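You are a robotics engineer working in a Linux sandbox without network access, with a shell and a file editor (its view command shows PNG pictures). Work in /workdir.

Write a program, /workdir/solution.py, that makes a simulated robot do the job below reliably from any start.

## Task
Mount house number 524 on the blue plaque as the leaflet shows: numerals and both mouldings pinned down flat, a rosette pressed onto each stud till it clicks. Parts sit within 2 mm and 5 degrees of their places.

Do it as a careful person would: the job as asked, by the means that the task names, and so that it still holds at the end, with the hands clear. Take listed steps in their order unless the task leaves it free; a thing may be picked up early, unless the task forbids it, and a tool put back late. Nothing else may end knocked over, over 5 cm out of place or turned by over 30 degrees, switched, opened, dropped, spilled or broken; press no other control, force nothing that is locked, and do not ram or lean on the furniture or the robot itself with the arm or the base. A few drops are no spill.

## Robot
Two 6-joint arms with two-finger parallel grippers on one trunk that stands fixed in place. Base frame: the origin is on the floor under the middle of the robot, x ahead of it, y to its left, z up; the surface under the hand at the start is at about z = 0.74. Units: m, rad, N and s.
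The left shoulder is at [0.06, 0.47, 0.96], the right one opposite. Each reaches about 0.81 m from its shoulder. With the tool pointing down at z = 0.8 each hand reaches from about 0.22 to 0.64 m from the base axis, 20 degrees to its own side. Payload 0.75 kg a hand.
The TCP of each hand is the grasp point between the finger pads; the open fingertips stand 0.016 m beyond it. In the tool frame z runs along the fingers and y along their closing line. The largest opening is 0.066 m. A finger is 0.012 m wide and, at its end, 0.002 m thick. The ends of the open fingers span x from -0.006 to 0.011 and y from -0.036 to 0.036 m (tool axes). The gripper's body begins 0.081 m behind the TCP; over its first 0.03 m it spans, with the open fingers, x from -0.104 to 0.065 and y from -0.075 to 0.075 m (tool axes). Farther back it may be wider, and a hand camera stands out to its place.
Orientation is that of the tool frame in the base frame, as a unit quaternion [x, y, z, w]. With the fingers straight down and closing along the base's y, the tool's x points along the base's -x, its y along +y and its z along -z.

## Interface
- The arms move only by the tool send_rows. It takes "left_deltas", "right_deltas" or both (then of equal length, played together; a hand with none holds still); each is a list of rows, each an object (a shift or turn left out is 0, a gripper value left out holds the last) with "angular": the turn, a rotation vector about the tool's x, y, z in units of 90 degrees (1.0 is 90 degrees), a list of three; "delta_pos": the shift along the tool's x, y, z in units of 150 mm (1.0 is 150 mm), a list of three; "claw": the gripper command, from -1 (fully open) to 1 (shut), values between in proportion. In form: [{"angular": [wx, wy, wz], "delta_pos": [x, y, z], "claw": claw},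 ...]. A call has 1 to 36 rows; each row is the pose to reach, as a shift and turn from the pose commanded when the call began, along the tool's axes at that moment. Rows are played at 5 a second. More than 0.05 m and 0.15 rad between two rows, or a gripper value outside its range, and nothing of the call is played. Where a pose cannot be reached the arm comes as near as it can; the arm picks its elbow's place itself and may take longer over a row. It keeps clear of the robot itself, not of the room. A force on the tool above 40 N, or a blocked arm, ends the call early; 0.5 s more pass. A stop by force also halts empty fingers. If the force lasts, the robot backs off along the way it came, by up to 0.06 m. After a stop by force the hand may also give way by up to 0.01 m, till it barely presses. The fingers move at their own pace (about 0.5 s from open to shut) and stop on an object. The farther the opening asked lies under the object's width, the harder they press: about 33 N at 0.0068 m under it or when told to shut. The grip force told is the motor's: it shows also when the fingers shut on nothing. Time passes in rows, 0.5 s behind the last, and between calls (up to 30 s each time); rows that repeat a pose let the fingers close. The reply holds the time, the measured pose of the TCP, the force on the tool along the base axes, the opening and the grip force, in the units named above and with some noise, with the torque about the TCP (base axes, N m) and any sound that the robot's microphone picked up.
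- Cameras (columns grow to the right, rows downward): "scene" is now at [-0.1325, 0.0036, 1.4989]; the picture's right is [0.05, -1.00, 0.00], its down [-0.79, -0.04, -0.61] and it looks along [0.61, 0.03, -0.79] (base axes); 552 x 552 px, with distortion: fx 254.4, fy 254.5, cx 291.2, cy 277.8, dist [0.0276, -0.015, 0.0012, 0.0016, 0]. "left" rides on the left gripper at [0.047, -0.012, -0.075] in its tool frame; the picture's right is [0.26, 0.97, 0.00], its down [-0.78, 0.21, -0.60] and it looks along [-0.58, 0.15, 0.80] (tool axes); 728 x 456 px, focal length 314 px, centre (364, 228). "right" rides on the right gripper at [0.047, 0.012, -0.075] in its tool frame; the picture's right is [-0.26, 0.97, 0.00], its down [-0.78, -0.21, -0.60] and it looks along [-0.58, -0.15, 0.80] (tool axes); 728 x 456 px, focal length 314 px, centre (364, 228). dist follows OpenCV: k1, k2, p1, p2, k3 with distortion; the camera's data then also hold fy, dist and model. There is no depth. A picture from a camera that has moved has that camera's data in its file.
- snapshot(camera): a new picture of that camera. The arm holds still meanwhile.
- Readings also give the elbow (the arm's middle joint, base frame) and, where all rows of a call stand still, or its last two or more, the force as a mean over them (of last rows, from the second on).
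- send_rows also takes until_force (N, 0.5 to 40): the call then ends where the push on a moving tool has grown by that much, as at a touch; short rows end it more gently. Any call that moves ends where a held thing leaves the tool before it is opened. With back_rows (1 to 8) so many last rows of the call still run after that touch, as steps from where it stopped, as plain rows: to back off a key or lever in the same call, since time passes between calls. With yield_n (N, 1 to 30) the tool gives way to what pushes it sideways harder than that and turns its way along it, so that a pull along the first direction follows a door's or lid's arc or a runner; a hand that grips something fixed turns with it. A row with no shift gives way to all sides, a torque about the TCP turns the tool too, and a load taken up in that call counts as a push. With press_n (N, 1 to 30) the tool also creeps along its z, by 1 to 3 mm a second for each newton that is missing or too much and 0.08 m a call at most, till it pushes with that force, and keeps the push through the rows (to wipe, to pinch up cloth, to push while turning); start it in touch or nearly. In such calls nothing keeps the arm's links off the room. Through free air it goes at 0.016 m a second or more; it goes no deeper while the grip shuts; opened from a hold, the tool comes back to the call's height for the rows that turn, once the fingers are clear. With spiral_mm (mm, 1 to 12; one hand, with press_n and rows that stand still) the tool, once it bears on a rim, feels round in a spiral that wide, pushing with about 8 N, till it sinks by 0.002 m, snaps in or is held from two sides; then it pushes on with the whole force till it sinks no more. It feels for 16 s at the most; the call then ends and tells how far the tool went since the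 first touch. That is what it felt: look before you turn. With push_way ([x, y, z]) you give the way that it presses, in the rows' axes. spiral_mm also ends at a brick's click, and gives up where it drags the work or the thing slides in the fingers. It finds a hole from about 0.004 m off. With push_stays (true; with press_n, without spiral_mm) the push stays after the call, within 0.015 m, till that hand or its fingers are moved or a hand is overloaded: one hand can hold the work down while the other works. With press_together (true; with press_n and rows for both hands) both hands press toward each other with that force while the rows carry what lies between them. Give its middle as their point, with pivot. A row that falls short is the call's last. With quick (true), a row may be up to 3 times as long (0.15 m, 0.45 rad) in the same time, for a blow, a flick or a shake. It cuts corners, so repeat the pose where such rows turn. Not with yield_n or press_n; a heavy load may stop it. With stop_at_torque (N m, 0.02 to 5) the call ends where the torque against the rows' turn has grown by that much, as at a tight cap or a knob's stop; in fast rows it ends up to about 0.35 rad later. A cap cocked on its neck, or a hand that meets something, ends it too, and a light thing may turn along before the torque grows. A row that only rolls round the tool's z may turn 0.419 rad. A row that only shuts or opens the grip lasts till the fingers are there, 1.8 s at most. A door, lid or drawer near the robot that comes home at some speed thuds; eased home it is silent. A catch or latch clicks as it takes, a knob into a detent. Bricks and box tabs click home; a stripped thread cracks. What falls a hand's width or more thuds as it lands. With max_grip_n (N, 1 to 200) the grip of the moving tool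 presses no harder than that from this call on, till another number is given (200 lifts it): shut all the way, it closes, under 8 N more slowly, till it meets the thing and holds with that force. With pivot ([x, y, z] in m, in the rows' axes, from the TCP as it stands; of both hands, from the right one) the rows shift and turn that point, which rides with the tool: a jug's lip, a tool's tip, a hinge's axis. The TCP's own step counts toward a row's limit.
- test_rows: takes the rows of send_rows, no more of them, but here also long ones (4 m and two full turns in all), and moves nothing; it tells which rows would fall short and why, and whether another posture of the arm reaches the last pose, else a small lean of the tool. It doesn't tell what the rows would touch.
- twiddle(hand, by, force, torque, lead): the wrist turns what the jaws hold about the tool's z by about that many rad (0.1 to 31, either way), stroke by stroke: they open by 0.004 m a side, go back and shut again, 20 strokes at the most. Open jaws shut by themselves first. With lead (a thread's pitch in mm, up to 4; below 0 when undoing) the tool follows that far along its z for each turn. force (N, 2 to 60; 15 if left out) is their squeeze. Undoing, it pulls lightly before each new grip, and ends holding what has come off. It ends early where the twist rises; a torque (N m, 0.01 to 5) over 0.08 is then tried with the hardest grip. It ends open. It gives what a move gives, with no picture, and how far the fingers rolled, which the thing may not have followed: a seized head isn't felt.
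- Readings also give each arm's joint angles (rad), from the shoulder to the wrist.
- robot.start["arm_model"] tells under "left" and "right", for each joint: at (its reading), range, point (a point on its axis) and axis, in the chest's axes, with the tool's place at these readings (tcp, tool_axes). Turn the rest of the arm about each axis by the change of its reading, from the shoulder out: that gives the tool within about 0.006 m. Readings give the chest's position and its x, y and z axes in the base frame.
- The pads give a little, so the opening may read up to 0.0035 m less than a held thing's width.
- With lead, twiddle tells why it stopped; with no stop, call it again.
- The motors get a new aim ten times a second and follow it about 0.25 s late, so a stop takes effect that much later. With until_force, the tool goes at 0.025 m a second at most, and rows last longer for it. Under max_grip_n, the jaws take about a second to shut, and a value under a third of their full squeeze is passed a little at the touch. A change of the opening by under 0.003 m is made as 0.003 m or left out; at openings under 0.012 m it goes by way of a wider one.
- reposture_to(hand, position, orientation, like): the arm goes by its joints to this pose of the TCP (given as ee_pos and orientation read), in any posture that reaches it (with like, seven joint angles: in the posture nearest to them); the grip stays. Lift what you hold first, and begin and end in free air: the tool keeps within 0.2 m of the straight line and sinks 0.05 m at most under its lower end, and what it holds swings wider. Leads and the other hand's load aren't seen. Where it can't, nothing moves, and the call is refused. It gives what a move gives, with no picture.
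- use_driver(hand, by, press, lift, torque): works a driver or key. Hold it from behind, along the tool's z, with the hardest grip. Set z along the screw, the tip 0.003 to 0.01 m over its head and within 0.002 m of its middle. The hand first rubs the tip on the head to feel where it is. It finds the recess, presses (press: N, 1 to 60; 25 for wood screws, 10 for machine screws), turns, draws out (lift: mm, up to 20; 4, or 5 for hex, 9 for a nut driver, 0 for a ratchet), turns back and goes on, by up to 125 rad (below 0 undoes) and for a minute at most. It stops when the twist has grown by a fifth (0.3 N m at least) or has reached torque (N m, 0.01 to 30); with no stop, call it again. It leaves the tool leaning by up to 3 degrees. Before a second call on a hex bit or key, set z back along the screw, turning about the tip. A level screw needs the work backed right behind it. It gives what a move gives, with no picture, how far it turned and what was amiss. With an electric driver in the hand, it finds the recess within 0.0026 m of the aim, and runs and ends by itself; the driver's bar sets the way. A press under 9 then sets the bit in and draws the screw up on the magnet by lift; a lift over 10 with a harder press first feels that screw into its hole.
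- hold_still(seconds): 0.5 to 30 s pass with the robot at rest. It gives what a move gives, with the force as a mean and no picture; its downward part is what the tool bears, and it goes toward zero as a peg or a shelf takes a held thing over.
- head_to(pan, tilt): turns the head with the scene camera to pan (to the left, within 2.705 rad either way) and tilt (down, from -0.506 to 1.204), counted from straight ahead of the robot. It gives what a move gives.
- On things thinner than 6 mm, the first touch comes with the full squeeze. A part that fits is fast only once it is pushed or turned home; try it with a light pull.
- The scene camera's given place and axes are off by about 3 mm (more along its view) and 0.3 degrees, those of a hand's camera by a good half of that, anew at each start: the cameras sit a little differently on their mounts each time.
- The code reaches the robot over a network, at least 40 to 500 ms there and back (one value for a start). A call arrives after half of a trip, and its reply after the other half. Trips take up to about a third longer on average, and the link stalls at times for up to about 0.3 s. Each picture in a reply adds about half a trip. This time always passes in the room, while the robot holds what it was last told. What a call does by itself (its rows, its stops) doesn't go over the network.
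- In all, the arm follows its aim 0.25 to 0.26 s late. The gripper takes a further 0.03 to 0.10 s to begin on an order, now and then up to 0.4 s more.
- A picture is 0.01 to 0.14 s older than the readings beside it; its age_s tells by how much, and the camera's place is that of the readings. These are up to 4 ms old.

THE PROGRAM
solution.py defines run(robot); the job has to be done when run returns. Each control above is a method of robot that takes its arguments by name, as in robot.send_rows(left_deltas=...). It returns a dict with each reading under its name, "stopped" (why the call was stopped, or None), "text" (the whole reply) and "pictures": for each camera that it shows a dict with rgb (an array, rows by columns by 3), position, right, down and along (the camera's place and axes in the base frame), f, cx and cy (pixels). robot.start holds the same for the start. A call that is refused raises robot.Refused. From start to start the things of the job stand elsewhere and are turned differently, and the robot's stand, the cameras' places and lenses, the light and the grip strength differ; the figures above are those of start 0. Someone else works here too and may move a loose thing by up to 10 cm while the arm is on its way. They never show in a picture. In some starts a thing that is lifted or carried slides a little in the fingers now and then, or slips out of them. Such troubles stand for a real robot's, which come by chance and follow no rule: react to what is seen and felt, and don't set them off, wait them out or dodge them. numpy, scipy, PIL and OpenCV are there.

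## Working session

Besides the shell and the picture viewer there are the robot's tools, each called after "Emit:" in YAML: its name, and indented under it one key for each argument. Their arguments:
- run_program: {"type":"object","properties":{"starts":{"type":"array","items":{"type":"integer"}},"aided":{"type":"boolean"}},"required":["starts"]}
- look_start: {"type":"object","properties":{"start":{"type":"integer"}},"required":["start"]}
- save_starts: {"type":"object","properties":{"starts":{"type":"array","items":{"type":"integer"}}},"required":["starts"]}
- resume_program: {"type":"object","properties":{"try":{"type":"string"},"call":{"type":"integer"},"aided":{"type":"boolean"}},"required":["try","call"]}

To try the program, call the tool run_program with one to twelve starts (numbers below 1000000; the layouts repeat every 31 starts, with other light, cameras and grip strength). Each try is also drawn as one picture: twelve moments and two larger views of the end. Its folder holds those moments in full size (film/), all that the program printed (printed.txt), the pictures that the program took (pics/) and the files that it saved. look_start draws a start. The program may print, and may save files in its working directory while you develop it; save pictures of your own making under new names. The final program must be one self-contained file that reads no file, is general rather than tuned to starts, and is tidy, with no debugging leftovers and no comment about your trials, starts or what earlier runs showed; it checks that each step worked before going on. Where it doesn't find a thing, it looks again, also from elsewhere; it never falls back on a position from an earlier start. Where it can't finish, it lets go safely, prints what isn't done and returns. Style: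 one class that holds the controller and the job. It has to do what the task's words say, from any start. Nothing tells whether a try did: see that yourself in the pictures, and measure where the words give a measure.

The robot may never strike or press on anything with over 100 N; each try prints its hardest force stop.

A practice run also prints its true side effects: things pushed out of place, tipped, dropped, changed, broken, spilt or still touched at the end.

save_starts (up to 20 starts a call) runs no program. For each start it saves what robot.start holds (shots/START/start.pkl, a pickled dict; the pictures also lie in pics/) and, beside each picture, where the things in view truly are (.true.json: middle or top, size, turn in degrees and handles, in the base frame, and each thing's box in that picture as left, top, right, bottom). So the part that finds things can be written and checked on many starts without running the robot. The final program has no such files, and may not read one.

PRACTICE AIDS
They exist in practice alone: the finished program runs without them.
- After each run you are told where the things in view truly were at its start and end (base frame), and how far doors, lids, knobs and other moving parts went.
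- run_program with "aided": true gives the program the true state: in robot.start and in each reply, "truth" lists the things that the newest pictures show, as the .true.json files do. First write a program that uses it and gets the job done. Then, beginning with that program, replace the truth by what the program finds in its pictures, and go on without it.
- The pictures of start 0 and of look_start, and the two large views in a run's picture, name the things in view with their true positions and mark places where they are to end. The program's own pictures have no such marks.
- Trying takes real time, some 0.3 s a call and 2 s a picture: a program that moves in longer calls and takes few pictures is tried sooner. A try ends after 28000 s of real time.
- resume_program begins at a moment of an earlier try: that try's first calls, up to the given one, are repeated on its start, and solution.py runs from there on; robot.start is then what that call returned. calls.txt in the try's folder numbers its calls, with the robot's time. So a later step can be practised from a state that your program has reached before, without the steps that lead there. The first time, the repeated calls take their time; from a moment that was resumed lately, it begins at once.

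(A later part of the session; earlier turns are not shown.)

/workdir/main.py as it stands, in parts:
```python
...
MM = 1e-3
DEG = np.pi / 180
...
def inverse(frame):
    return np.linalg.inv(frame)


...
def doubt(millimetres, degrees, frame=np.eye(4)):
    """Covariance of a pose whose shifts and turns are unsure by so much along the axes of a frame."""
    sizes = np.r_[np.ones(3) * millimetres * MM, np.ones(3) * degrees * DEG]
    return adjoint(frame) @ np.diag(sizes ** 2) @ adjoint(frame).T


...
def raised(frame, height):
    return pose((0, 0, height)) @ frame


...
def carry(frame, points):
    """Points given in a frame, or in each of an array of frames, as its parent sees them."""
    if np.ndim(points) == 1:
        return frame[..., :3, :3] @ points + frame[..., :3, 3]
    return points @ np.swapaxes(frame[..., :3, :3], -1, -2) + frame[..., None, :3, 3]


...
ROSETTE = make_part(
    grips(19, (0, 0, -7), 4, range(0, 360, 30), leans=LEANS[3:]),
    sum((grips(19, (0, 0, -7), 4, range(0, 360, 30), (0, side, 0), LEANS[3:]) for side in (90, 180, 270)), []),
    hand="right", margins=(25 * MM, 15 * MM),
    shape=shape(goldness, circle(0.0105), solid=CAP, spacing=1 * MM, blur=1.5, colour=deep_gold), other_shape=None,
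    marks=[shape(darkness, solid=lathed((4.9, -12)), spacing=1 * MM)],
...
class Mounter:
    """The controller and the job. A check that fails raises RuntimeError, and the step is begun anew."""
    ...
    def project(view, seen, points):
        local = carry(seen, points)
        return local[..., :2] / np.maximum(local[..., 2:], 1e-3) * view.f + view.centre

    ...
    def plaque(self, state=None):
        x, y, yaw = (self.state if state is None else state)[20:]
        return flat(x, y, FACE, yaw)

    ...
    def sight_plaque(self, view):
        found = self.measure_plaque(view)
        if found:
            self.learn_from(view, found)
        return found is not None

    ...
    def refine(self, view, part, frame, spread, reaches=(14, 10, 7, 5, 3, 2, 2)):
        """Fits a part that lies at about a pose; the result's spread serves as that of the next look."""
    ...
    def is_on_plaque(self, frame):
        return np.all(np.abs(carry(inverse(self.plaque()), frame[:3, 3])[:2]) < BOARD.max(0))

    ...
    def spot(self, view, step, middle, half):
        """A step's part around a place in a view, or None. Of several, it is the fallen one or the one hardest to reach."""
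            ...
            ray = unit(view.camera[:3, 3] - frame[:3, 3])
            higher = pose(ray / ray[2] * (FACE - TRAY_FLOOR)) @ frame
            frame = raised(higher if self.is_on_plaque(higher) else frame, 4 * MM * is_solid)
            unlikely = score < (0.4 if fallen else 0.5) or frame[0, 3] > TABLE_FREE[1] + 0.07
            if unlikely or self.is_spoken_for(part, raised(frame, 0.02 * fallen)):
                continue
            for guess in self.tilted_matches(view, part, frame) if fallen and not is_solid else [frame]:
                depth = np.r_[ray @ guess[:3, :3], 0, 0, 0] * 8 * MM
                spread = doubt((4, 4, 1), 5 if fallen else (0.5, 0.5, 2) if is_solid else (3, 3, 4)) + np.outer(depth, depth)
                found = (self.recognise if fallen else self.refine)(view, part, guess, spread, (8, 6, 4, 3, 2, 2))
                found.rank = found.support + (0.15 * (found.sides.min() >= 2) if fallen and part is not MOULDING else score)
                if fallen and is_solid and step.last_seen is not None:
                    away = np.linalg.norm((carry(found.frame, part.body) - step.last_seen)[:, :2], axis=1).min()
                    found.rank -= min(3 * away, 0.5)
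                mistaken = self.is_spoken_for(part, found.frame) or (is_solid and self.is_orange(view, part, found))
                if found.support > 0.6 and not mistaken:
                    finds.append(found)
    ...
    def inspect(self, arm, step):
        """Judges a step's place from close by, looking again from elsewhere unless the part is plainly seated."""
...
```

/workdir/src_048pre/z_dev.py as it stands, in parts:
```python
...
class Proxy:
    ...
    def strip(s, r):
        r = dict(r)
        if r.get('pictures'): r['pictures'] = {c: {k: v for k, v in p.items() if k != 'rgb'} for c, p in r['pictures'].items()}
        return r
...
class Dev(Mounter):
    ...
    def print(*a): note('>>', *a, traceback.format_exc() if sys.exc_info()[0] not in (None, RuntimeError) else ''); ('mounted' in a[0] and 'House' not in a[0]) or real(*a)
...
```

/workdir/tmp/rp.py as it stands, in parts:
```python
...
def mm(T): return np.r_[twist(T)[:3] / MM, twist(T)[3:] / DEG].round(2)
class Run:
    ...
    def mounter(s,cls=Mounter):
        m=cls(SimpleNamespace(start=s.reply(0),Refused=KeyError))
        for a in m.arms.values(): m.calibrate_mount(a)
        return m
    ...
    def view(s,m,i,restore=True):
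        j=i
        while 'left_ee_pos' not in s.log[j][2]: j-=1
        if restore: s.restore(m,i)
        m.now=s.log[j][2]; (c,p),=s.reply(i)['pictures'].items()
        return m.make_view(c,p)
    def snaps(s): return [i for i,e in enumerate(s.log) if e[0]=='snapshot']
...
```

```bash
cd /workdir/tmp; cat rp.py | head -50; cat fin.py; awk '/===== lower moulding/{p=1} /===== .*rosette/{p=0} p' ../runs/049_start97/notes.txt | cut -c1-170 | head -100
```

```text
"""offline access to a run: log, pictures, views"""
import sys, glob, pickle, json, time, os
sys.path.insert(0,'/workdir')
from main import *
np.set_printoptions(suppress=True,linewidth=200,legacy='1.25')
def mm(T): return np.r_[twist(T)[:3] / MM, twist(T)[3:] / DEG].round(2)
class Run:
    def __init__(s,n,start="*"):
        s.dir=glob.glob(f'/workdir/runs/{n:03d}_start{start}')[0]; s.log=pickle.load(open(s.dir+'/log.pkl','rb'))
        s.files={}
        fs=sorted(glob.glob(s.dir+'/pics/*.png'),key=lambda f:int(os.path.basename(f).split('_')[0])); per={c:[f for f in fs if f.endswith(c+'.png')] for c in('left','right','scene')}
        for i,e in enumerate(s.log):
            for c in (e[2].get('pictures') or {}):
                s.files[i,c]=per[c].pop(0)
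    def reply(s,i):
        r=dict(s.log[i][2])
        if r.get('pictures'): r['pictures']={c:dict(p,rgb=cv2.imread(s.files[i,c])[:,:,::-1].copy()) for c,p in r['pictures'].items()}
        return r
    def mounter(s,cls=Mounter):
        m=cls(SimpleNamespace(start=s.reply(0),Refused=KeyError))
        for a in m.arms.values(): m.calibrate_mount(a)
        return m
    def restore(s,m,i):
        st=s.log[i][3]; m.state=st['state'].copy(); m.spread=st['spread'].copy(); m.trays=dict(st['trays'])
        for x,d in zip(m.steps,st['done']): x.done=d
        for h,a in m.arms.items():
            a.command=st['arms'][h]['command']; l=st['arms'][h]['load']
            a.load=l and SimpleNamespace(part=m.steps[st['step']].part,**l)
    def view(s,m,i,restore=True):
        j=i
        while 'left_ee_pos' not in s.log[j][2]: j-=1
        if restore: s.restore(m,i)
        m.now=s.log[j][2]; (c,p),=s.reply(i)['pictures'].items()
        return m.make_view(c,p)
    def snaps(s): return [i for i,e in enumerate(s.log) if e[0]=='snapshot']
def canvas(view,k=1): return cv2.resize(view.rgb.astype('u1'),None,fx=k,fy=k,interpolation=cv2.INTER_CUBIC)
def draw(m,view,seen,sh,im=None,col=(255,0,0),k=1):
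    if im is None: im=canvas(view,k)
    P,u,n=m.silhouette(view,seen,sh)
    for a,b in zip(u,n):
        if np.abs(a).max()<2000:
            a=(a+.5)*k-.5; cv2.line(im,tuple((a*16).astype(int)),tuple(((a+b*3)*16).astype(int)),col,1,shift=4)
    return im
def dots(im,u,col=(0,255,0),k=1,r=2):
    for a in u:
        if np.abs(a).max()<2000: cv2.circle(im,tuple((((a+.5)*k-.5)*16).astype(int)),r*16,col,1,shift=4)
    return im
def crop(view,u,h=40,k=5):
    """enlarged crop and a function that maps pixels into it"""
    u=np.round(u).astype(int); M=np.array([[k,0,-(u[0]-h)*k+(k-1)/2],[0,k,-(u[1]-h)*k+(k-1)/2]],float)
import sys,glob,os,cv2,numpy as np
ims=[]
for d in sys.argv[1:]:
    for dd in sorted(glob.glob('/workdir/runs/'+d)):
        fs=sorted([f for f in glob.glob(dd+'/pics/*.png') if 'scene' not in f],key=lambda f:int(os.path.basename(f).split('_')[0]))
        im=cv2.imread(fs[-1])[::-1,::-1].copy(); cv2.putText(im,os.path.basename(dd),(8,22),0,.7,(0,0,255),2); ims.append(im)
if len(ims)%2: ims.append(0*ims[0])
cv2.imwrite('/workdir/tmp/m.png',np.vstack([np.hstack(ims[i:i+2]) for i in range(0,len(ims),2)]))
 119 ===== lower moulding t 227.3
 122   plaque r rings 2 sup 0.95 n 715 d [-4.1 -1.1 -6.3  2.   1.9  6.2] at [425.9  89.7 173.6]
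 124   plaque r rings 2 sup 0.94 n 575 d [ 0.2 -1.9  0.6  0.   0.1  0.4] at [425.5  94.5 168.4]
 126   plaque r rings 2 sup 0.85 n 773 d [ 1.4 -0.1 -1.   0.1 -0.2  0.1] at [425.5  95.7 168.5]
 128   plaque r rings 2 sup 0.82 n 327 d [-1.2  0.4 -0.4  0.2  0.1 -0. ] at [427.4  95.3 168.3]
 130   spot sup 0.88 n 296 sides [  8   1 148 139] [ 593.5 -271.3  768.1   -0.    -0.    10.4]
 130 drag left [ 0.14  -0.046] [ 0.044 -0.164] expect [ 489.2  -14.7 -169.4]
 134   plaque l rings 2 sup 0.90 n 767 d [ 0.2  1.7 -0.3  0.  -0.1 -0.1] at [426.3  94.1 168.2]
 136     creep err [0.1 0.9 1.9] F 13.6
 136     sink [ 0.1  0.9 -1.1] [ 0.1  0.9 -1.1]
 145   plaque l rings 4 sup 0.97 n 800 d [ 2.6  4.8 -0.3 -0.2 -0.  -2.4] at [ 486.1  -20.5 -171.8]
 145 drag right [0.14  0.046] [-0.06  -0.104] expect [ 414.6 -103.8 -162.4]
 149   plaque r rings 3 sup 0.96 n 766 d [ 0.7  0.3  1.6 -0.1  0.2 -0.1] at [ 486.4  -20.9 -171.8]
 151     creep err [0.2 0.2 1.2] F 10.3
 151     sink [ 0.2  0.2 -1.8] [ 0.2  0.2 -1.8]
 158   plaque r rings 2 sup 0.93 n 733 d [-5.1  2.8 -0.4  0.3  0.3 -2.6] at [ 421.3 -103.6 -165.1]
 158 grip right 4 placer right lean 8 tilt 0 strain 0.16 0.18
 160   refine pick sup 0.83 n 280 sides [  0   0 154 126] [ 594.  -272.5  766.3   -0.1   -0.2   10.4] d [ 0.2 -1.3 -1.8 -0.1 -0.1 -0. ]
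 160   spot sup 0.91 n 305 sides [  8   8 157 134] [ 587.6 -274.   763.5   -0.     0.    10.4]
 163   refine pick sup 0.87 n 192 sides [  0   0  89 103] [ 587.3 -273.5  764.2    0.     0.1   10.5] d [-0.2  0.5  0.7  0.   0.1  0.1]
 164     sink [-2.3 -0.9 -3. ] [-2.3 -0.9 -3. ]
 164   hold right err [ 2.8 -0.5  2.6  0.1  0.5  0. ]
 165   gap 0.0112 F [0.7, 0.2, 4.3]
 167   recognise sup 0.76 n 120 sides [ 0  0 28 92] [ 585.2 -274.9  818.9   -0.3    0.4   10.5] tilt 0 [(0, 0.76, 0.82), (179, 0.8, 0.31)]
 167   load sup 0.97 [ 5  0  0 93] [-2.4  0.  -5.1 -0.  -1.3 -0.2] gap 0.0112
 170   load sup 0.92 [ 5  0  0 89] [-2.4  0.  -5.9  0.  -0.9 -0.2] gap 0.0112
 170   plaque r rings 0 sup 0.99 n 267 d [-0.2  1.1 -0.3 -0.1 -0.1  0.1] at [ 420.8 -104.3 -165. ]
 172     creep aim [ 0.  0. 15.] at [ 0.3 -0.4 15.4 -0.1  0.  -0.2] F 3.1
 173   load sup 1.00 [ 5  0  0 95] [-2.4  0.  -6.1  0.  -0.9 -0.2] gap 0.0112
 173   plaque r rings 0 sup 1.00 n 251 d [-0.3  0.5  0.  -0.2 -0.   0.1] at [ 421.6 -104.4 -165. ]
 174     creep aim [-0.  -0.   8.5] at [ 0.9  0.7  9.4  0.2 -0.2 -0.1] F 9.0
 175     creep aim [-0. -0.  4.] at [ 1.7  1.3  9.2  0.3 -0.5 -0. ] F 11.4
 176     wiggle at [-0.3 -1.5  8.9 -0.4  0.2 -0.2] F 11.0
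 177     creep aim [-0. -0.  4.] at [ 1.3  0.2  9.   0.2 -0.4  0. ] F 10.9
 178   load sup 0.98 [ 4  0  0 96] [-2.4  0.  -6.2  0.  -0.8 -0.3] gap 0.0112
 178   plaque r rings 0 sup 0.98 n 231 d [-0.1  0.   0.1 -0.1 -0.  -0. ] at [ 422.  -104.4 -165. ]
 178   standing sup 0.84 [ 7  0 17 97] [-3.6  0.1 -6.2  0.  -0.5 -0.2]
 180   load sup 1.00 [ 5  0  0 96] [-3.6  0.  -5.9  0.  -0.6 -0.2] gap 0.0112
 180   plaque r rings 0 sup 1.00 n 274 d [ 0.2 -0.2 -0.3 -0.2 -0.  -0. ] at [ 422.1 -104.3 -165. ]
 182     creep aim [ 0. -0. 15.] at [ 0.4 -0.2 15.2  0.1 -0.2 -0.2] F 3.0
 183   load sup 1.00 [ 5  0  0 98] [-3.6  0.  -5.9  0.  -0.6 -0.2] gap 0.0112
 183   plaque r rings 0 sup 1.00 n 250 d [-0.4  0.1  1.  -0.1  0.1 -0.1] at [ 422.8 -104.4 -165. ]
 184     creep aim [-0.  -0.   8.5] at [ 1.   1.1  9.5  0.2 -0.3 -0. ] F 2.3
 185     creep aim [-0. -0.  4.] at [ 1.2  1.   8.4  0.2 -0.4  0. ] F 9.6
 186     wiggle at [-2.8 -1.6  3.5 -0.4  0.7 -0.4] F 7.5
 187     creep aim [-0. -0.  4.] at [-1.2  0.6  3.1 -0.2  0.3  0.3] F 1.2
 188     creep aim [-0. -0. -2.] at [-0.6  1.   3.  -0.2  0.1  0.2] F 12.4
 189   load sup 0.97 [ 5  0  0 96] [-3.4 -0.  -6.5  0.  -3.  -0.1] gap 0.0112
 189   plaque r rings 0 sup 0.97 n 208 d [-1.4 -0.7 -0.4 -0.  -0.1 -0. ] at [ 424.  -103.4 -165. ]
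 191   load sup 1.00 [ 6  0  0 96] [-3.4 -0.  -6.6  0.  -3.  -0. ] gap 0.0112
 191   plaque r rings 0 sup 0.98 n 266 d [ 0.4 -0.2 -1.1 -0.1 -0.2 -0. ] at [ 423.6 -103.4 -165. ]
 193     creep aim [-0.  0. 15.] at [ 2.6  1.9 17.2  0.4 -0.6 -0.2] F 2.6
 194   load sup 1.00 [ 6  0  0 97] [-3.4 -0.  -6.5  0.  -3.  -0. ] gap 0.0112
 194   plaque r rings 0 sup 1.00 n 248 d [-0.5 -0.4  0.2 -0.1  0.  -0. ] at [ 424.5 -102.6 -165. ]
 195     creep aim [-0.   0.   8.5] at [-0.3 -0.5  8.9 -0.  -0.  -0.1] F 6.1
 196     creep aim [-0.  0.  4.] at [ 2.1  1.3  9.1  0.2 -0.3  0. ] F 7.1
 197     wiggle at [-1.6 -1.7  4.8 -0.6  0.6 -0. ] F 10.4
 198     creep aim [-0.  0.  4.] at [-1.8  0.1  4.2 -0.   0.4 -0.2] F 0.7
 199     creep aim [-0.  0. -2.] at [-1.4  0.1  3.7 -0.   0.2 -0.1] F 12.4
 200   load sup 1.00 [ 5  0  0 96] [-3.5 -0.  -6.6  0.  -1.6 -0.2] gap 0.0112
 200   plaque r rings 0 sup 0.98 n 236 d [-0.3  0.   0.1 -0.  -0.1 -0. ] at [ 424.7 -102.8 -165. ]
 202   load sup 1.00 [ 5  0  0 96] [-3.6 -0.  -6.7  0.  -1.5 -0.1] gap 0.0112
 202   plaque r rings 0 sup 1.00 n 270 d [ 0.  -0.3 -0.  -0.1 -0.  -0. ] at [ 424.7 -102.5 -165. ]
 204     creep aim [ 1.5 -0.  15. ] at [ 0.4 -1.7 13.2 -0.2  0.3 -0.2] F 2.4
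 205   load sup 1.00 [ 5  0  0 96] [-3.6 -0.  -6.7  0.  -1.5 -0.1] gap 0.0112
 205   plaque r rings 0 sup 0.99 n 246 d [ 0.2  0.1  0.1 -0.1 -0.   0. ] at [ 424.6 -102.8 -165. ]
 206     creep aim [1.5 0.  8.5] at [ 2.1  0.3  9.8  0.1 -0.1  0.1] F 2.5
 207     creep aim [1.5 0.  4. ] at [ 2.8  0.5  8.6  0.3 -0.4 -0.1] F 10.2
 208     wiggle at [ 0.6 -1.2  8.3 -0.5  0.5 -0.1] F 13.1
 209     creep aim [1.5 0.  4. ] at [ 2.4  0.2  8.3 -0.  -0.1  0. ] F 10.5
 210   load sup 0.99 [ 5  0  0 95] [-3.6  0.  -6.9  0.  -1.6 -0.3] gap 0.0112
 210   plaque r rings 0 sup 0.97 n 226 d [-0.2  0.2  0.  -0.1 -0.1  0. ] at [ 424.9 -102.9 -164.9]
 210   standing sup 0.89 [ 8  0 32 97] [-3.7  0.1 -7.5  0.  -1.4 -0.2]
 212   load sup 1.00 [ 5  0  0 98] [-3.7  0.  -7.1  0.  -1.7 -0.2] gap 0.0112
 212   plaque r rings 0 sup 0.99 n 267 d [ 0.3 -0.4 -0.3 -0.1 -0.1 -0. ] at [ 424.6 -102.6 -165. ]
 214     creep aim [-1.5  0.  15. ] at [-1.1 -1.1 15.4  0.1 -0.1 -0.1] F 2.6
 215   load sup 1.00 [ 5  0  0 97] [-3.7  0.  -7.   0.  -1.7 -0.2] gap 0.0112
 215   plaque r rings 0 sup 0.99 n 251 d [-0.3  0.2  0.1 -0.  -0.   0.1] at [ 425.1 -102.8 -164.9]
 216     creep aim [-1.5  0.   8.5] at [-0.4  0.4  9.7  0.3 -0.2  0. ] F 2.0
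 217     creep aim [-1.5  0.   4. ] at [-0.4  0.5  8.7  0.3 -0.3  0.1] F 9.2
 218     wiggle at [-4.4 -2.1  4.4 -0.4  0.7 -0.1] F 9.0
 219     creep aim [-1.5  0.   4. ] at [-3.8 -1.4  4.2 -0.3  0.7  0. ] F 5.4
 220     creep aim [-1.5  0.  -2. ] at [-2.4 -0.4  4.2 -0.2  0.1  0.1] F 15.3
 221   load sup 0.99 [ 5  0  0 97] [-3.7  0.  -7.2  0.  -1.4 -0.2] gap 0.0112
 221   plaque r rings 0 sup 0.99 n 220 d [ 0.4  0.6 -0.1  0.  -0.   0.1] at [ 424.8 -103.5 -164.8]
 223   load sup 1.00 [ 5  0  0 96] [-3.7  0.  -7.2  0.  -1.4 -0.2] gap 0.0112
 223   plaque r rings 0 sup 1.00 n 274 d [ 0.9 -0.  -0.3 -0.1 -0.   0.1] at [ 424.  -103.6 -164.7]
 225     creep aim [-0.   1.5 15. ] at [-0.1  1.5 15.  -0.1  0.  -0.1] F 2.2
 226   load sup 0.99 [ 5  0  0 97] [-3.7  0.  -7.2  0.  -1.4 -0.2] gap 0.0112
 226   plaque r rings 0 sup 1.00 n 249 d [-0.2  0.1  0.2 -0.   0.  -0. ] at [ 424.4 -103.7 -164.7]
 227     creep aim [0.  1.5 8.5] at [ 0.   2.   9.  -0.  -0.2  0. ] F 3.8
 228     creep aim [0.  1.5 4. ] at [ 1.4  3.   8.9  0.3 -0.5  0.1] F 8.4
 229     wiggle at [-2.9 -0.7  4.5 -0.6  0.6 -0.1] F 9.1
 230     creep aim [0.  1.5 4. ] at [-0.5  1.   4.6 -0.   0.1 -0. ] F 7.6
 231     creep aim [ 0.   1.5 -2. ] at [ 0.2  1.6  4.5  0.  -0.1 -0.1] F 6.3
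 232   load sup 0.99 [ 5  0  0 97] [-3.7  0.  -7.3  0.  -1.2 -0.2] gap 0.0112
 232   plaque r rings 0 sup 1.00 n 220 d [-2.  -1.5 -0.  -0.  -0.   0. ] at [ 425.9 -101.8 -164.7]
 234   load sup 1.00 [ 5  0  0 97] [-3.7 -0.  -7.3  0.  -1.1 -0.2] gap 0.0112
 234   plaque r rings 0 sup 1.00 n 273 d [ 0.  -0.5 -0.2 -0.1 -0.  -0. ] at [ 425.7 -101.5 -164.8]
 236     creep aim [-0.  -1.5 15. ] at [-0.4 -1.1 14.2 -0.1  0.2 -0.1] F 3.2
```

```bash
cd /workdir/tmp; awk '/===== lower moulding/{p=1} /===== .*rosette/{p=0} p' ../runs/049_start97/notes.txt | cut -c1-150 | tail -n +101 | grep -v "plaque r\|aim \[.* 15\. *\]\|8.5\] at" | awk 'NR>62' | head -90
cat > t41.py <<'EOF'
import glob,re,numpy as np
num=lambda s:[float(x) for x in re.findall(r'-?\d+\.?\d*',s)]
rows=[]
for f in sorted(glob.glob('/workdir/runs/0[3-4][0-9]_start*/notes.txt')):
    L=open(f).read().split('\n'); step=''
    for i,l in enumerate(L):
        if '=====' in l: step=l.split('=====')[1].split(' t ')[0].strip()
        if 'rosette' in step: continue
        if 'creep aim' in l and i+2<len(L) and ' load ' in L[i+1]:
            a=num(l.split('aim')[1]); 
            if a[2]>9: continue
            nxt=next((x for x in L[i+2:i+9] if 'creep aim' in x or 'refine judge' in x or '>>' in x),'')
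            z=num(L[i+1].split(']')[1])[2] if 'sup' in L[i+1] else None
            rows.append((f.split('/')[-2],step,a[5],z,'creep aim' in nxt or 'did not find' in nxt))
acc=[r for r in rows if not r[4]]; rej=[r for r in rows if r[4]]
print(len(acc),len(rej))
print('accepted heights',np.histogram([r[2] for r in acc],np.arange(-4,12))[0]); print('rejected heights',np.histogram([r[2] for r in rej],np.arange(-4,12))[0])
print([r[:4] for r in rej if r[2]<6.5 and '97' not in r[0]])
for k in ('moulding','numeral'): print(k,np.percentile([r[3] for r in acc if k in r[1] and r[3] is not None],[0,2,10,50,90,98,100]))
EOF
python3 t41.py
```

```text
 326   load sup 1.00 [ 6  0  0 97] [-4.9  0.  -9.3  0.4 -2.8 -0.3] gap 0.0112
 329   load sup 0.98 [ 6  0  0 95] [-4.9 -0.  -9.3  0.4 -2.8 -0.2] gap 0.0112
 331     creep aim [0.  1.5 4. ] at [-1.   0.3  6.6 -0.2  0.2 -0. ] F 9.8
 332     creep aim [ 0.   1.5 -2. ] at [ 0.3  1.6  6.4 -0.  -0.1 -0.1] F 16.1
 333     wiggle at [-0.2  1.3  6.5 -0.3  0.  -0.2] F 12.9
 334     creep aim [0.  1.5 4. ] at [ 0.4  1.7  6.4  0.1 -0.  -0.2] F 12.3
 335     creep aim [ 0.   1.5 -2. ] at [ 0.4  1.7  6.5  0.2 -0.2 -0.1] F 19.0
 336   load sup 1.00 [ 6  0  0 97] [-4.9 -0.  -9.4  0.4 -2.9 -0.2] gap 0.0112
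 336   standing sup 0.96 [ 8  0 54 95] [ -0.8   0.5 -12.3   0.4  -2.6  -0.1]
 338   load sup 1.00 [ 6  0  0 94] [ -0.6   0.  -10.1   0.5  -3.6  -0.3] gap 0.0112
 341   load sup 1.00 [ 6  0  0 95] [ -0.6   0.  -10.1   0.5  -3.6  -0.3] gap 0.0112
 343     creep aim [-0.  -1.5  4. ] at [ 0.4 -1.3  8.8  0.1 -0.2 -0.1] F 11.2
 344     wiggle at [-1.2 -2.3  8.4 -0.3  0.2 -0.3] F 10.5
 345     creep aim [-0.  -1.5  4. ] at [ 1.8 -0.2  8.5  0.2 -0.3 -0.2] F 5.9
 346   load sup 1.00 [ 6  0  0 95] [ -0.5   0.  -10.6   0.5  -4.2  -0.3] gap 0.0112
 346   standing sup 0.89 [ 7  0 58 97] [ -5.1   0.1 -10.3   0.5  -3.3  -0.1]
 348   load sup 1.00 [ 6  0  0 98] [ -5.1  -0.  -10.    0.6  -3.4  -0.2] gap 0.0112
 351   load sup 1.00 [ 6  0  0 98] [ -5.1  -0.  -10.    0.6  -3.5  -0.2] gap 0.0112
 353     creep aim [ 3. -0.  4.] at [ 4.4  1.2  9.   0.3 -0.3 -0. ] F 6.3
 354     wiggle at [ 1.4 -2.1  8.4 -0.4  0.4 -0.1] F 11.0
 355     creep aim [ 3. -0.  4.] at [ 4.3  1.5  8.5  0.3 -0.2  0.4] F 5.2
 356   load sup 0.99 [ 5  0  0 99] [ -5.1  -0.  -10.2   0.5  -3.6  -0.2] gap 0.0112
 356   standing sup 0.88 [ 7  0 56 99] [ -5.6   0.1 -10.6   0.6  -3.3  -0.2]
 358   load sup 1.00 [ 6  0  0 97] [ -5.6  -0.  -10.3   0.6  -3.2  -0.2] gap 0.0112
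 361   load sup 1.00 [ 6  0  0 98] [ -5.6  -0.  -10.2   0.6  -3.2  -0.2] gap 0.0112
 363     creep aim [-3.  0.  4.] at [-1.3 -0.7  7.7  0.2 -0.3 -0.2] F 6.8
 364     wiggle at [-1.7 -0.9  7.8 -0.3 -0.3 -0.3] F 9.4
 365     creep aim [-3.  0.  4.] at [-1.7 -0.9  7.6 -0.2 -0.2 -0.2] F 10.3
 366   load sup 1.00 [ 6  0  0 98] [ -5.7  -0.  -10.6   0.6  -3.1  -0.3] gap 0.0112
 366   standing sup 0.88 [ 8  0 47 96] [ -3.    0.3 -12.    0.5  -3.   -0.2]
 368   load sup 1.00 [ 6  0  0 96] [ -2.9  -0.  -10.9   0.6  -3.6  -0.3] gap 0.0112
 368 >> lower moulding: the part did not find its place; trying again 
 368 recover
 370 put down
 373     creep err [-0.4  0.5  0.2] F 3.1
 374     creep err [ 0.2 -1.7  1. ] F 3.4
 379   recognise sup 0.05 n 17 sides [ 4  5  0 12] [ 428.9  -45.4  772.     2.     0.3 -164.4] tilt 1 [(1, 0.05, 0.11), (90, 0.05, -0.33), (178, 0.04,
 381   recognise sup 0.05 n 17 sides [ 5  4  0 13] [ 428.9  -45.5  772.4    2.6    0.3 -164.4] tilt 2 [(2, 0.05, 0.11), (90, 0.06, -0.33), (178, 0.04,
 383   recognise sup 0.04 n 15 sides [ 4  4  0 11] [ 428.7  -45.7  772.2    2.     0.3 -164.4] tilt 1 [(1, 0.04, 0.1), (90, 0.05, -0.33), (178, 0.04, 
 385   spot sup 0.89 n 300 sides [  8   5 158 129] [ 621.6 -272.3  751.1   -1.6    3.8    9.5]
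 385 grip right 5 placer right lean 16 tilt 4 strain 0.38 0.65
 388   recognise sup 0.85 n 281 sides [  0   3 141 137] [ 592.9 -277.6  758.6    9.6    1.8    9.6] tilt 10 [(10, 0.85, 0.91), (103, 0.82, 0.01), (171
 388   spot sup 0.89 n 241 sides [  1   0 123 118] [ 551.7 -283.2  765.5    3.4   -0.1    9.9]
 388 >> lower moulding: the part is no longer where it was; trying again 
 388 recover
 392   spot sup 0.88 n 296 sides [  8   5 155 128] [ 617.8 -272.9  754.1   -1.3    3.1    9.5]
 392 grip right 4 placer right lean 8 tilt 0 strain 0.33 0.18
 395   recognise sup 0.94 n 311 sides [  8   8 155 147] [ 590.8 -275.8  769.     0.4   -2.3   10.1] tilt 2 [(2, 0.94, 1.0), (96, 0.94, 0.14), (178, 0.
 395 grip right 4 placer right lean 8 tilt 0 strain 0.16 0.18
 397   recognise sup 0.91 n 308 sides [  8   8 160 134] [ 589.5 -275.8  768.2    0.7   -2.5   10.1] tilt 3 [(3, 0.91, 0.97), (95, 0.88, 0.09), (177, 0
 400   refine pick sup 0.92 n 208 sides [  0   0 102 106] [ 589.3 -276.   768.7    1.2   -2.4   10.3] d [-0.1 -0.2  0.6  0.5  0.   0.1]
 401     sink [ 0.9 -0.2  1.5] [ 0.9 -0.2  1.5]
 401   hold right err [-1.1 -0.3 -1.3  0.1 -0.2  0.1]
 402   gap 0.0112 F [0.7, -0.6, 4.9]
 404   recognise sup 0.91 n 143 sides [ 0  0 48 95] [ 588.4 -275.4  816.9    0.1    0.3    9.7] tilt 0 [(0, 0.91, 0.97), (180, 0.94, 0.45)]
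 404   load sup 0.99 [ 5  0  0 95] [ 0.8  0.  -1.1  0.  -2.9 -0.3] gap 0.0112
 406   load sup 1.00 [ 5  0  0 96] [ 0.8  0.  -1.5  0.  -2.7 -0.2] gap 0.0112
 409   load sup 1.00 [ 5  0  0 96] [ 0.8  0.  -1.8  0.  -2.6 -0.2] gap 0.0112
 411     creep aim [-0.  0.  4.] at [ 1.3  1.7  8.9  0.3 -0.4  0.3] F 11.1
 412     wiggle at [-4.3 -1.3 -0.2 -0.7  1.2  0. ] F 3.7
 413     creep aim [-0.  0.  4.] at [-3.8 -0.7  0.4 -0.4  0.9  0.1] F -8.0
 414     creep aim [-0.  0. -2.] at [-2.9 -0.6 -0.3 -0.2  0.6  0. ] F 7.8
 415   load sup 1.00 [ 5  0  0 96] [ 0.8  0.  -2.   0.  -3.5 -0.1] gap 0.0112
 420   recognise sup 0.94 n 319 sides [ 15   8 155 142] [ 415.4  -49.7  769.2   -0.7   -0.  -165.2] tilt 0 [(0, 0.94, 1.0), (90, 0.92, 0.5), (180, 0.9
 420 >> lower moulding: mounted 
 420 ===== upper moulding t 813.1
 422   spot sup 0.96 n 322 sides [  9   2 159 153] [ 607.6 -328.9  759.9    4.2    0.5   10.8]
 422 grip right 3 placer right lean 0 tilt 4 strain 0.3 0.01
 425   recognise sup 0.93 n 312 sides [  8   0 157 149] [ 606.1 -326.8  764.3    4.8    1.    10.8] tilt 5 [(5, 0.93, 0.99), (102, 0.94, 0.13), (176, 
 425   spot sup 0.87 n 293 sides [  7  20 134 132] [ 575.2 -332.2  773.2    3.4   -1.6   10.9]
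 425 grip right 3 placer right lean 0 tilt 0 strain 0.0 0.01
 429   recognise sup 0.95 n 319 sides [  8   8 152 153] [ 604.2 -327.7  759.3    3.8   -1.5   11.1] tilt 4 [(4, 0.95, 1.01), (100, 0.91, 0.1), (176, 0
 429 grip right 3 placer right lean 0 tilt 4 strain 0.09 0.01
 432   recognise sup 0.99 n 335 sides [  8   8 161 160] [ 601.1 -328.1  764.7    4.1    0.    10.8] tilt 4 [(4, 0.99, 1.05), (101, 0.96, 0.15), (177, 
 435   refine pick sup 0.96 n 220 sides [  0   0 111 109] [ 600.9 -328.1  765.3    4.4    0.2   10.9] d [-0.2  0.   0.6  0.4  0.2  0.1]
 436     sink [-1.4 -0.5 -0.5] [-1.4 -0.5 -0.5]
 436   hold right err [ 1.5 -0.3  0.5 -0.1  0.1 -0. ]
 437   gap 0.0112 F [-13.2, -2.0, 3.0]
 439   recognise sup 0.87 n 162 sides [ 8  0 60 96] [ 601.4 -328.5  819.     4.9   -0.1   11. ] tilt 5 [(5, 0.87, 0.93), (175, 0.92, 0.43)]
 439   load sup 0.98 [ 6  0  0 94] [-2.5 -0.  -4.3 -0.  -1.  -0.1] gap 0.0112
 442   load sup 0.92 [ 6  0  0 88] [-2.5  0.  -4.5 -0.  -0.8 -0.1] gap 0.0112
 445   load sup 1.00 [ 6  0  0 97] [-2.5 -0.  -4.8 -0.  -0.8 -0.1] gap 0.0112
 447     creep aim [0. 0. 4.] at [-0.5  0.3  7.8  0.1  0.1 -0. ] F 10.1
 448     wiggle at [-2.9 -1.4  2.1 -0.5  0.8 -0.2] F 5.8
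 449     creep aim [0. 0. 4.] at [-2.5 -0.6  2.1 -0.1  0.6 -0.2] F -7.3
 450     creep aim [ 0.  0. -2.] at [-1.8 -0.6  2.1 -0.2  0.4 -0.2] F 12.7
 451   load sup 1.00 [ 6  0  0 97] [-2.5 -0.  -5.1 -0.  -1.4 -0. ] gap 0.0112
 456   recognise sup 0.99 n 333 sides [ 14   8 154 158] [ 440.7 -148.5  769.3   -0.9   -0.1 -165.4] tilt 1 [(1, 0.99, 1.05), (90, 0.93, 0.53), (180, 0
 456 >> upper moulding: mounted 
337 172
accepted heights [  1   1  19  89 175  33  14   4   0   0   0   1   0   0   0]
rejected heights [ 0  0  7  1  0  4  1  7 15 16 17 10 18 36 26]
[('031_start15', 'numeral 5', 1.9, -1.9), ('032_start23', 'lower moulding', 6.4, 0.2), ('032_start23', 'lower moulding', 5.8, 0.2), ('032_start23', 'lower moulding', 6.3, -0.7), ('032_start23', 'lower moulding', 5.9, -1.0), ('032_start23', 'upper moulding', 1.9, -3.1), ('032_start24', 'upper moulding', 4.7, -3.5), ('033_start29', 'lower moulding', 1.8, 0.5), ('035_start10', 'lower moulding', 6.3, -2.8), ('035_start29', 'upper moulding', 6.3, -2.9), ('035_start29', 'upper moulding', 6.3, -3.0), ('035_start29', 'upper moulding', 5.5, -3.1), ('035_start29', 'upper moulding', 5.6, -2.9), ('035_start29', 'upper moulding', 5.1, 3.4), ('035_start29', 'upper moulding', 4.9, 3.7), ('035_start29', 'upper moulding', 4.9, 4.0), ('035_start29', 'upper moulding', 4.5, 4.1), ('035_start29', 'upper moulding', 4.3, 0.3), ('036_start25', 'upper moulding', 5.5, 1.1), ('036_start25', 'upper moulding', 5.2, 0.9), ('036_start25', 'upper moulding', 4.5, 0.8), ('036_start25', 'upper moulding', 4.4, 0.8), ('036_start25', 'upper moulding', 4.6, 0.7), ('036_start25', 'upper moulding', 4.5, 0.5), ('036_start25', 'upper moulding', 4.2, 0.4), ('036_start25', 'upper moulding', 4.5, 0.3), ('036_start29', 'upper moulding', 4.6, -7.7), ('036_start29', 'upper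 moulding', 5.0, -7.7), ('036_start29', 'upper moulding', 5.3, -8.5), ('036_start29', 'upper moulding', 5.5, -8.5), ('036_start29', 'upper moulding', 5.6, -8.7), ('036_start29', 'upper moulding', 5.9, -9.3), ('036_start29', 'upper moulding', 6.0, -9.3), ('036_start29', 'upper moulding', 6.2, -9.3), ('036_start29', 'upper moulding', 6.0, -9.3), ('036_start29', 'upper moulding', 6.3, -9.3), ('036_start29', 'upper moulding', 6.1, -9.4), ('036_start29', 'upper moulding', 6.0, -9.5), ('036_start29', 'lower moulding', 3.2, -4.2), ('036_start29', 'lower moulding', 3.1, -4.0), ('036_start29', 'lower moulding', 3.6, -4.1), ('036_start29', 'lower moulding', 3.2, -4.0), ('037_start51', 'lower moulding', 5.3, 3.3), ('038_start3', 'upper moulding', -1.0, -4.8), ('044_start75', 'upper moulding', 5.0, -0.9), ('045_start88', 'lower moulding', -2.0, 3.4), ('045_start88', 'lower moulding', -2.0, 3.3), ('045_start88', 'lower moulding', -2.0, 3.0), ('045_start88', 'lower moulding', -2.0, 2.8), ('045_start88', 'lower moulding', -2.0, 2.7), ('045_start88', 'lower moulding', -2.0, 2.3), ('045_start88', 'lower moulding', -2.0, 2.2), ('046_start84', 'numeral 4', 1.9, -1.8), ('049_start84', 'numeral 4', 2.2, -1.8), ('049_start95', 'lower moulding', 3.9, -0.1)]
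moulding [-6.1  -5.1  -3.7  -0.8   0.9   3.14  8.  ]
numeral [-3.6  -2.49 -1.9  -0.5   0.7   1.8   4.  ]
```

```bash
cd /workdir/tmp; cat > t42.py <<'EOF'
from rp import *
R = Run(49, 100); m = R.mounter(); ims = []
for i in (194, 208, 210, 212, 214, 217, 224, 262):
    v = R.view(m, i); step = m.steps[7]; seat = m.plaque() @ step.seat
    u = m.project(v, inverse(v.camera) @ seat, np.array([[0, 0, 0.]]))[0].round().astype(int)
    big = cv2.copyMakeBorder(v.rgb.astype('u1'), 60, 60, 60, 60, 0); ims.append(cv2.resize(big[u[1] + 20:u[1] + 100, u[0] + 20:u[0] + 100], None, fx=3, fy=3, interpolation=cv2.INTER_CUBIC))
    out = []
    for sp in (doubt((0.7, 0.7, 3), ROSETTE.rocking), doubt((0.7, 0.7, 3), (5, 5, 1)), doubt((1, 1, 3), (15, 15, 1))):
        f = m.refine(v, ROSETTE, seat, sp); out.append((round(f.support, 2), mm(inverse(seat) @ f.frame)[:5].round(1).tolist()))
    print(i, out)
cv2.imwrite('m.png', np.vstack([np.hstack(ims[:4]), np.hstack(ims[4:])])[:, :, ::-1])
EOF
python3 t42.py
```

```text
194 [(0.7, [-0.6, 0.4, 6.7, 0.0, 0.0]), (0.69, [-0.6, 0.3, 6.0, 0.5, 3.3]), (0.6, [-0.8, 0.3, 2.9, -1.8, 15.2])]
208 [(0.21, [-0.5, 0.4, 5.6, 0.0, 0.0]), (0.33, [-0.6, 0.2, 5.4, 2.8, 4.8]), (0.48, [-1.5, 0.0, -0.0, -5.3, 35.4])]
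210 [(0.51, [-0.6, -1.1, 7.1, -0.1, 0.1]), (0.42, [-0.7, -0.7, 6.0, -2.5, 5.0]), (0.62, [-1.4, -0.2, 0.9, -0.0, 34.3])]
212 [(0.38, [-0.5, -1.1, 6.2, -0.1, 0.0]), (0.38, [-0.6, -0.7, 5.1, -3.4, 4.5]), (0.57, [-1.3, -0.2, 0.3, -0.3, 36.6])]
214 [(0.78, [-0.7, -0.1, 9.8, 0.0, 0.0]), (0.8, [-0.8, -0.1, 8.7, 1.2, 5.0]), (0.26, [-0.2, 0.1, 0.8, -3.2, 5.2])]
217 [(0.42, [-0.5, -0.3, 8.0, -0.0, 0.0]), (0.39, [-0.5, 0.0, 7.0, -1.5, 3.9]), (0.48, [-1.5, -0.8, 0.8, -3.0, 34.0])]
224 [(0.39, [-0.5, -0.1, 8.2, -0.0, 0.0]), (0.39, [-0.5, -0.0, 7.5, -1.7, 4.2]), (0.51, [-0.8, -0.8, 3.2, -0.3, 32.9])]
262 [(0.33, [-0.3, -0.1, 7.1, -0.0, 0.0]), (0.38, [-0.4, -0.1, 6.7, -0.8, 2.8]), (0.53, [-1.0, -0.4, 2.2, -6.2, 24.5])]
```

View /workdir/tmp/m.png

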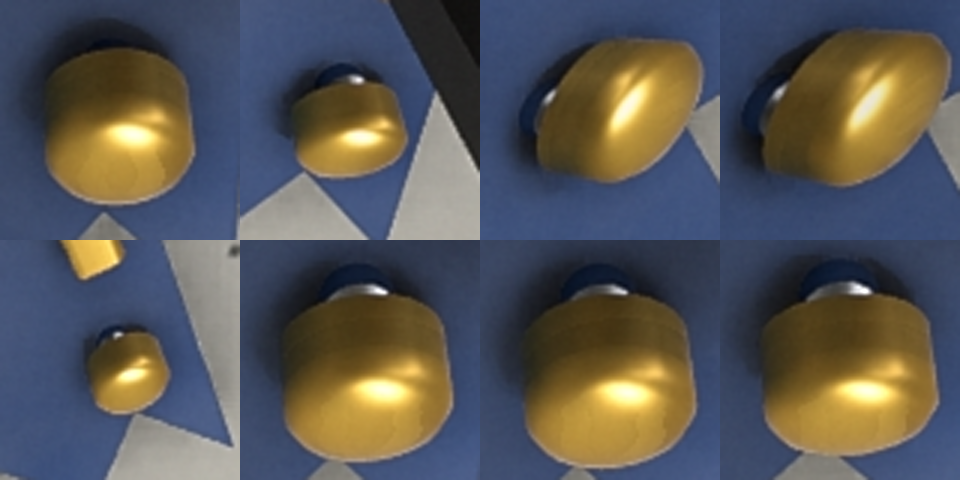

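```bash
cd /workdir/tmp; cat > t43.py <<'EOF'
from rp import *
import re, multiprocessing as mp
num=lambda s:[float(x) for x in re.findall(r'-?\d+\.?\d*',s)]
def one(d):
    n, s = map(int, re.findall(r'(\d+)_start(\d+)', d)[0]); R = Run(n, s); m = R.mounter(); L = open(d + '/notes.txt').read().split('\n'); out = []
    for k, l in enumerate(L):
        if l.endswith(' press'):
            i = next(j for j in R.snaps() if j > int(l.split()[0])); blk = []
            for x in L[k + 1:]:
                if 'judge' in x or '>>' in x: break
                blk.append(x)
            bears = [num(x.split('bear')[1]) for x in blk if 'bear' in x]; snap = any('snap' in x for x in blk)
            v = R.view(m, i); step = m.steps[R.log[i][3]['step']]; m.sight_plaque(v); seat = m.plaque() @ step.seat
            f = m.refine(v, ROSETTE, raised(seat, 2 * MM), doubt((0.7, 0.7, 3), ROSETTE.rocking))
            out.append((n, s, i, snap, len(bears), bears[0][6] if bears else -9, bears[-1][3] if bears else 0, round(f.support, 2), *mm(inverse(seat) @ f.frame)[:3].round(1)))
    return out
if __name__ == '__main__':
    ds = [d for n in (40, 41, 42, 43, 44, 49) for d in sorted(glob.glob(f'/workdir/runs/{n:03d}_start*')) if os.path.exists(d + '/log.pkl') and os.path.exists(d + '/pics')]
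    with mp.Pool(2) as p: rows = sum(p.map(one, ds), [])
    A = np.array(rows, float); ok = A[:, 3] > 0; print(len(A), ok.sum())
    for c, name in ((4, 'bears'), (5, 'tip z'), (6, 'F'), (7, 'sup'), (10, 'z')): print(name, np.percentile(A[ok, c], [0, 2, 10, 50, 90, 98, 100]).round(2))
    print(A[~ok]); print(A[ok & ((A[:, 10] > 4.5) | (A[:, 7] < 0.75) | (A[:, 5] > 3.6))])
    R = Run(49, 100); m = R.mounter()
    for i in (214, 217, 224, 227, 246, 262):
        v = R.view(m, i); step = m.steps[7]; step.fallen = True; seat = m.plaque() @ step.seat; step.last_seen = seat[:3, 3]
        f = m.spot(v, step, seat[:3, 3], 0.16); print(i, f and (round(f.support, 2), mm(inverse(seat) @ f.frame).round(1), round(np.arccos(f.frame[2, 2]) / DEG)))
EOF
timeout 560 python3 t43.py
```

```text
106 100
bears [1.   1.   1.   2.   2.   3.02 4.  ]
tip z [-1.2 -0.3  0.2  1.   2.4  3.6  3.7]
F [11.   11.6  12.9  16.6  20.51 25.37 29.6 ]
sup [0.66 0.73 0.79 0.91 0.97 0.99 0.99]
z [-0.1   0.1   0.49  1.4   2.2   2.5   5.  ]
[[ 42.     0.    64.     0.     0.    -9.     0.     0.88   0.3    0.1    1.6 ]
 [ 42.     5.    64.     0.     0.    -9.     0.     0.91  -0.4   -0.     1.6 ]
 [ 42.     5.   136.     0.     0.    -9.     0.     0.71  -0.7   -0.2   10.7 ]
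 [ 42.     5.   212.     0.     0.    -9.     0.     0.91   0.    -0.2    1.4 ]
 [ 42.     5.   370.     0.     0.    -9.     0.     0.94  -0.1    0.1    1.4 ]
 [ 49.   100.   194.     0.     4.     5.4   29.9    0.71  -0.4    0.1    6.4 ]]
[[ 42.     0.   375.     1.     2.     1.4   17.7    0.66   1.    -1.     5.  ]
 [ 44.    65.   290.     1.     2.     0.8   17.7    0.73   0.2    0.1    1.7 ]
 [ 44.    81.   253.     1.     2.     3.7   20.5    0.91   0.5    0.1    2.3 ]
 [ 49.    96.   284.     1.     2.     0.6   18.8    0.74   0.1   -0.2    1.4 ]
 [ 49.    98.   226.     1.     1.     3.7   17.8    0.93   0.5    0.3    2.  ]
 [ 49.    99.   347.     1.     1.     1.2   11.     0.71  -0.3    0.3    0.1 ]
 [ 49.    99.   379.     1.     2.     1.8   17.8    0.74   0.2    0.5    0.6 ]]
214 (0.93, array([ -9.8,   0.5,  -1. ,  -1.6,  -1.8, 166.5]), 2)
217 (0.8, array([  1.3,   0.3,  -5.3, 112.9,  45.8, 116.4]), 92)
224 (0.68, array([ -6.8,  -1.6,   2.9,  -3.8,  -2. , 166.6]), 3)
227 None
246 None
262 (0.65, array([ -6.1,  -1.3,   4. ,  -3.9,   0.8, 166.7]), 3)
```

```bash
cd /workdir/tmp; cat > t44.py <<'EOF'
from rp import *
import inspect, textwrap
def variant(t):
    src = textwrap.dedent(inspect.getsource(Mounter.spot)).replace("spread = doubt((4, 4, 1), 5 if fallen else", f"spread = doubt((4, 4, 1), {t} if part.snaps and self.is_on_plaque(frame) else 5 if fallen else")
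    ns = dict(globals()); exec(src, ns); return type('V', (Mounter,), dict(spot=ns['spot']))
R = Run(49, 100)
for t in (8, 12, 20):
  for fallen in (False, True):
    m = R.mounter(variant(t)); print('tilt', t, 'fallen', fallen)
    for chain in ((214, 217, 227), (221, 224, 227), (243, 246, 262), (256, 259, 262)):
        v = R.view(m, chain[0]); step = m.steps[7]; step.fallen = fallen; seat = m.plaque() @ step.seat; step.last_seen = seat[:3, 3]
        sh = lambda f: f and f'{f.support:.2f} {(carry(inverse(seat) @ f.frame, np.array([0,0,-.007]))/MM + [0,0,7]).round(1)} {round(np.arccos(f.frame[2, 2]) / DEG)}'
        f = m.spot(v, step, seat[:3, 3], 0.16); out = [sh(f)]
        v = R.view(m, chain[1]); f = (m.recognise if fallen else m.refine)(v, ROSETTE, f.frame, f.spread + doubt(2, 0.4)); out.append(sh(f))
        if f.support < 0.7: f = m.spot(v, step, f.frame[:3, 3], 0.16); out.append('spot ' + str(sh(f)))
        if f: f = m.refine(R.view(m, chain[2]), ROSETTE, f.frame, f.spread); out.append(sh(f))
        print('  ', ' | '.join(out))
EOF
timeout 560 python3 t44.py
```

```text
tilt 8 fallen False
   0.94 [-9.2  0.6 -0.3] 3 | 0.98 [-5.5 -1.2  4. ] 19 | 0.98 [-4.8 -1.1  4.4] 23
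   0.83 [-9.7  0.5 -1.8] 3 | 0.86 [-6.  -1.5  3.8] 16 | 0.99 [-5.  -1.2  4.1] 22
   0.90 [-9.   0.4  0.1] 3 | 0.99 [-5.8 -1.7  4.3] 21 | 0.97 [-5.5 -1.4  4. ] 22
   0.91 [-9.3  0.4 -0.8] 3 | 0.82 [-5.7 -1.3  3.9] 16 | 0.96 [-5.2 -1.3  4.4] 22
tilt 8 fallen True
   0.94 [-9.2  0.6 -0.3] 3 | 0.98 [-5.5 -1.2  4. ] 19 | 0.98 [-4.8 -1.1  4.4] 23
   0.91 [-5.6  0.1  3.7] 93 | 0.81 [-5.8 -1.4  4.1] 13 | 1.00 [-5.1 -1.3  4. ] 22
   0.90 [-9.   0.4  0.1] 3 | 0.99 [-5.8 -1.7  4.3] 21 | 0.97 [-5.5 -1.4  4. ] 22
   0.91 [-9.3  0.4 -0.8] 3 | 0.82 [-5.7 -1.3  3.9] 16 | 0.96 [-5.2 -1.3  4.4] 22
tilt 12 fallen False
   0.95 [-8.5  0.6  0.7] 5 | 1.00 [-5.2 -1.2  4.3] 22 | 1.00 [-4.6 -1.1  4.5] 23
   0.86 [-9.1  0.5 -0.8] 4 | 1.00 [-5.7 -1.4  4. ] 21 | 1.00 [-4.8 -1.2  4.3] 23
   0.94 [-8.   0.3  1.6] 7 | 1.00 [-5.6 -1.8  4.4] 22 | 0.99 [-5.4 -1.3  4.1] 22
   0.95 [-9.2  0.4 -0.5] 4 | 0.99 [-5.2 -1.2  4.4] 22 | 0.95 [-4.8 -1.2  4.8] 23
tilt 12 fallen True
   0.95 [-8.5  0.6  0.7] 5 | 1.00 [-5.2 -1.2  4.3] 22 | 1.00 [-4.6 -1.1  4.5] 23
   0.86 [-9.1  0.5 -0.8] 4 | 1.00 [-5.7 -1.4  4. ] 21 | 1.00 [-4.8 -1.2  4.3] 23
   0.94 [-8.   0.3  1.6] 7 | 1.00 [-5.6 -1.8  4.4] 22 | 0.99 [-5.4 -1.3  4.1] 22
   0.95 [-9.2  0.4 -0.5] 4 | 0.99 [-5.2 -1.2  4.4] 22 | 0.95 [-4.8 -1.2  4.8] 23
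tilt 20 fallen False
   0.96 [-7.7  0.5  2. ] 7 | 1.00 [-5.  -1.1  4.5] 22 | 0.98 [-4.6 -1.1  4.5] 23
   0.90 [-6.1  0.3  3.5] 10 | 1.00 [-5.1 -1.3  4.7] 22 | 1.00 [-4.7 -1.1  4.5] 23
   0.94 [-6.6  0.2  3.6] 12 | 1.00 [-5.5 -1.8  4.6] 22 | 0.98 [-5.3 -1.3  4.2] 22
   0.90 [-7.7  0.3  1.8] 13 | 0.97 [-4.9 -1.2  4.8] 23 | 0.94 [-4.6 -1.1  5. ] 23
tilt 20 fallen True
   0.96 [-7.7  0.5  2. ] 7 | 1.00 [-5.  -1.1  4.5] 22 | 0.98 [-4.6 -1.1  4.5] 23
   0.90 [-6.1  0.3  3.5] 10 | 1.00 [-5.1 -1.3  4.7] 22 | 1.00 [-4.7 -1.1  4.5] 23
   0.94 [-6.6  0.2  3.6] 12 | 1.00 [-5.5 -1.8  4.6] 22 | 0.98 [-5.3 -1.3  4.2] 22
   0.90 [-7.7  0.3  1.8] 13 | 0.97 [-4.9 -1.2  4.8] 23 | 0.94 [-4.6 -1.1  5. ] 23
```

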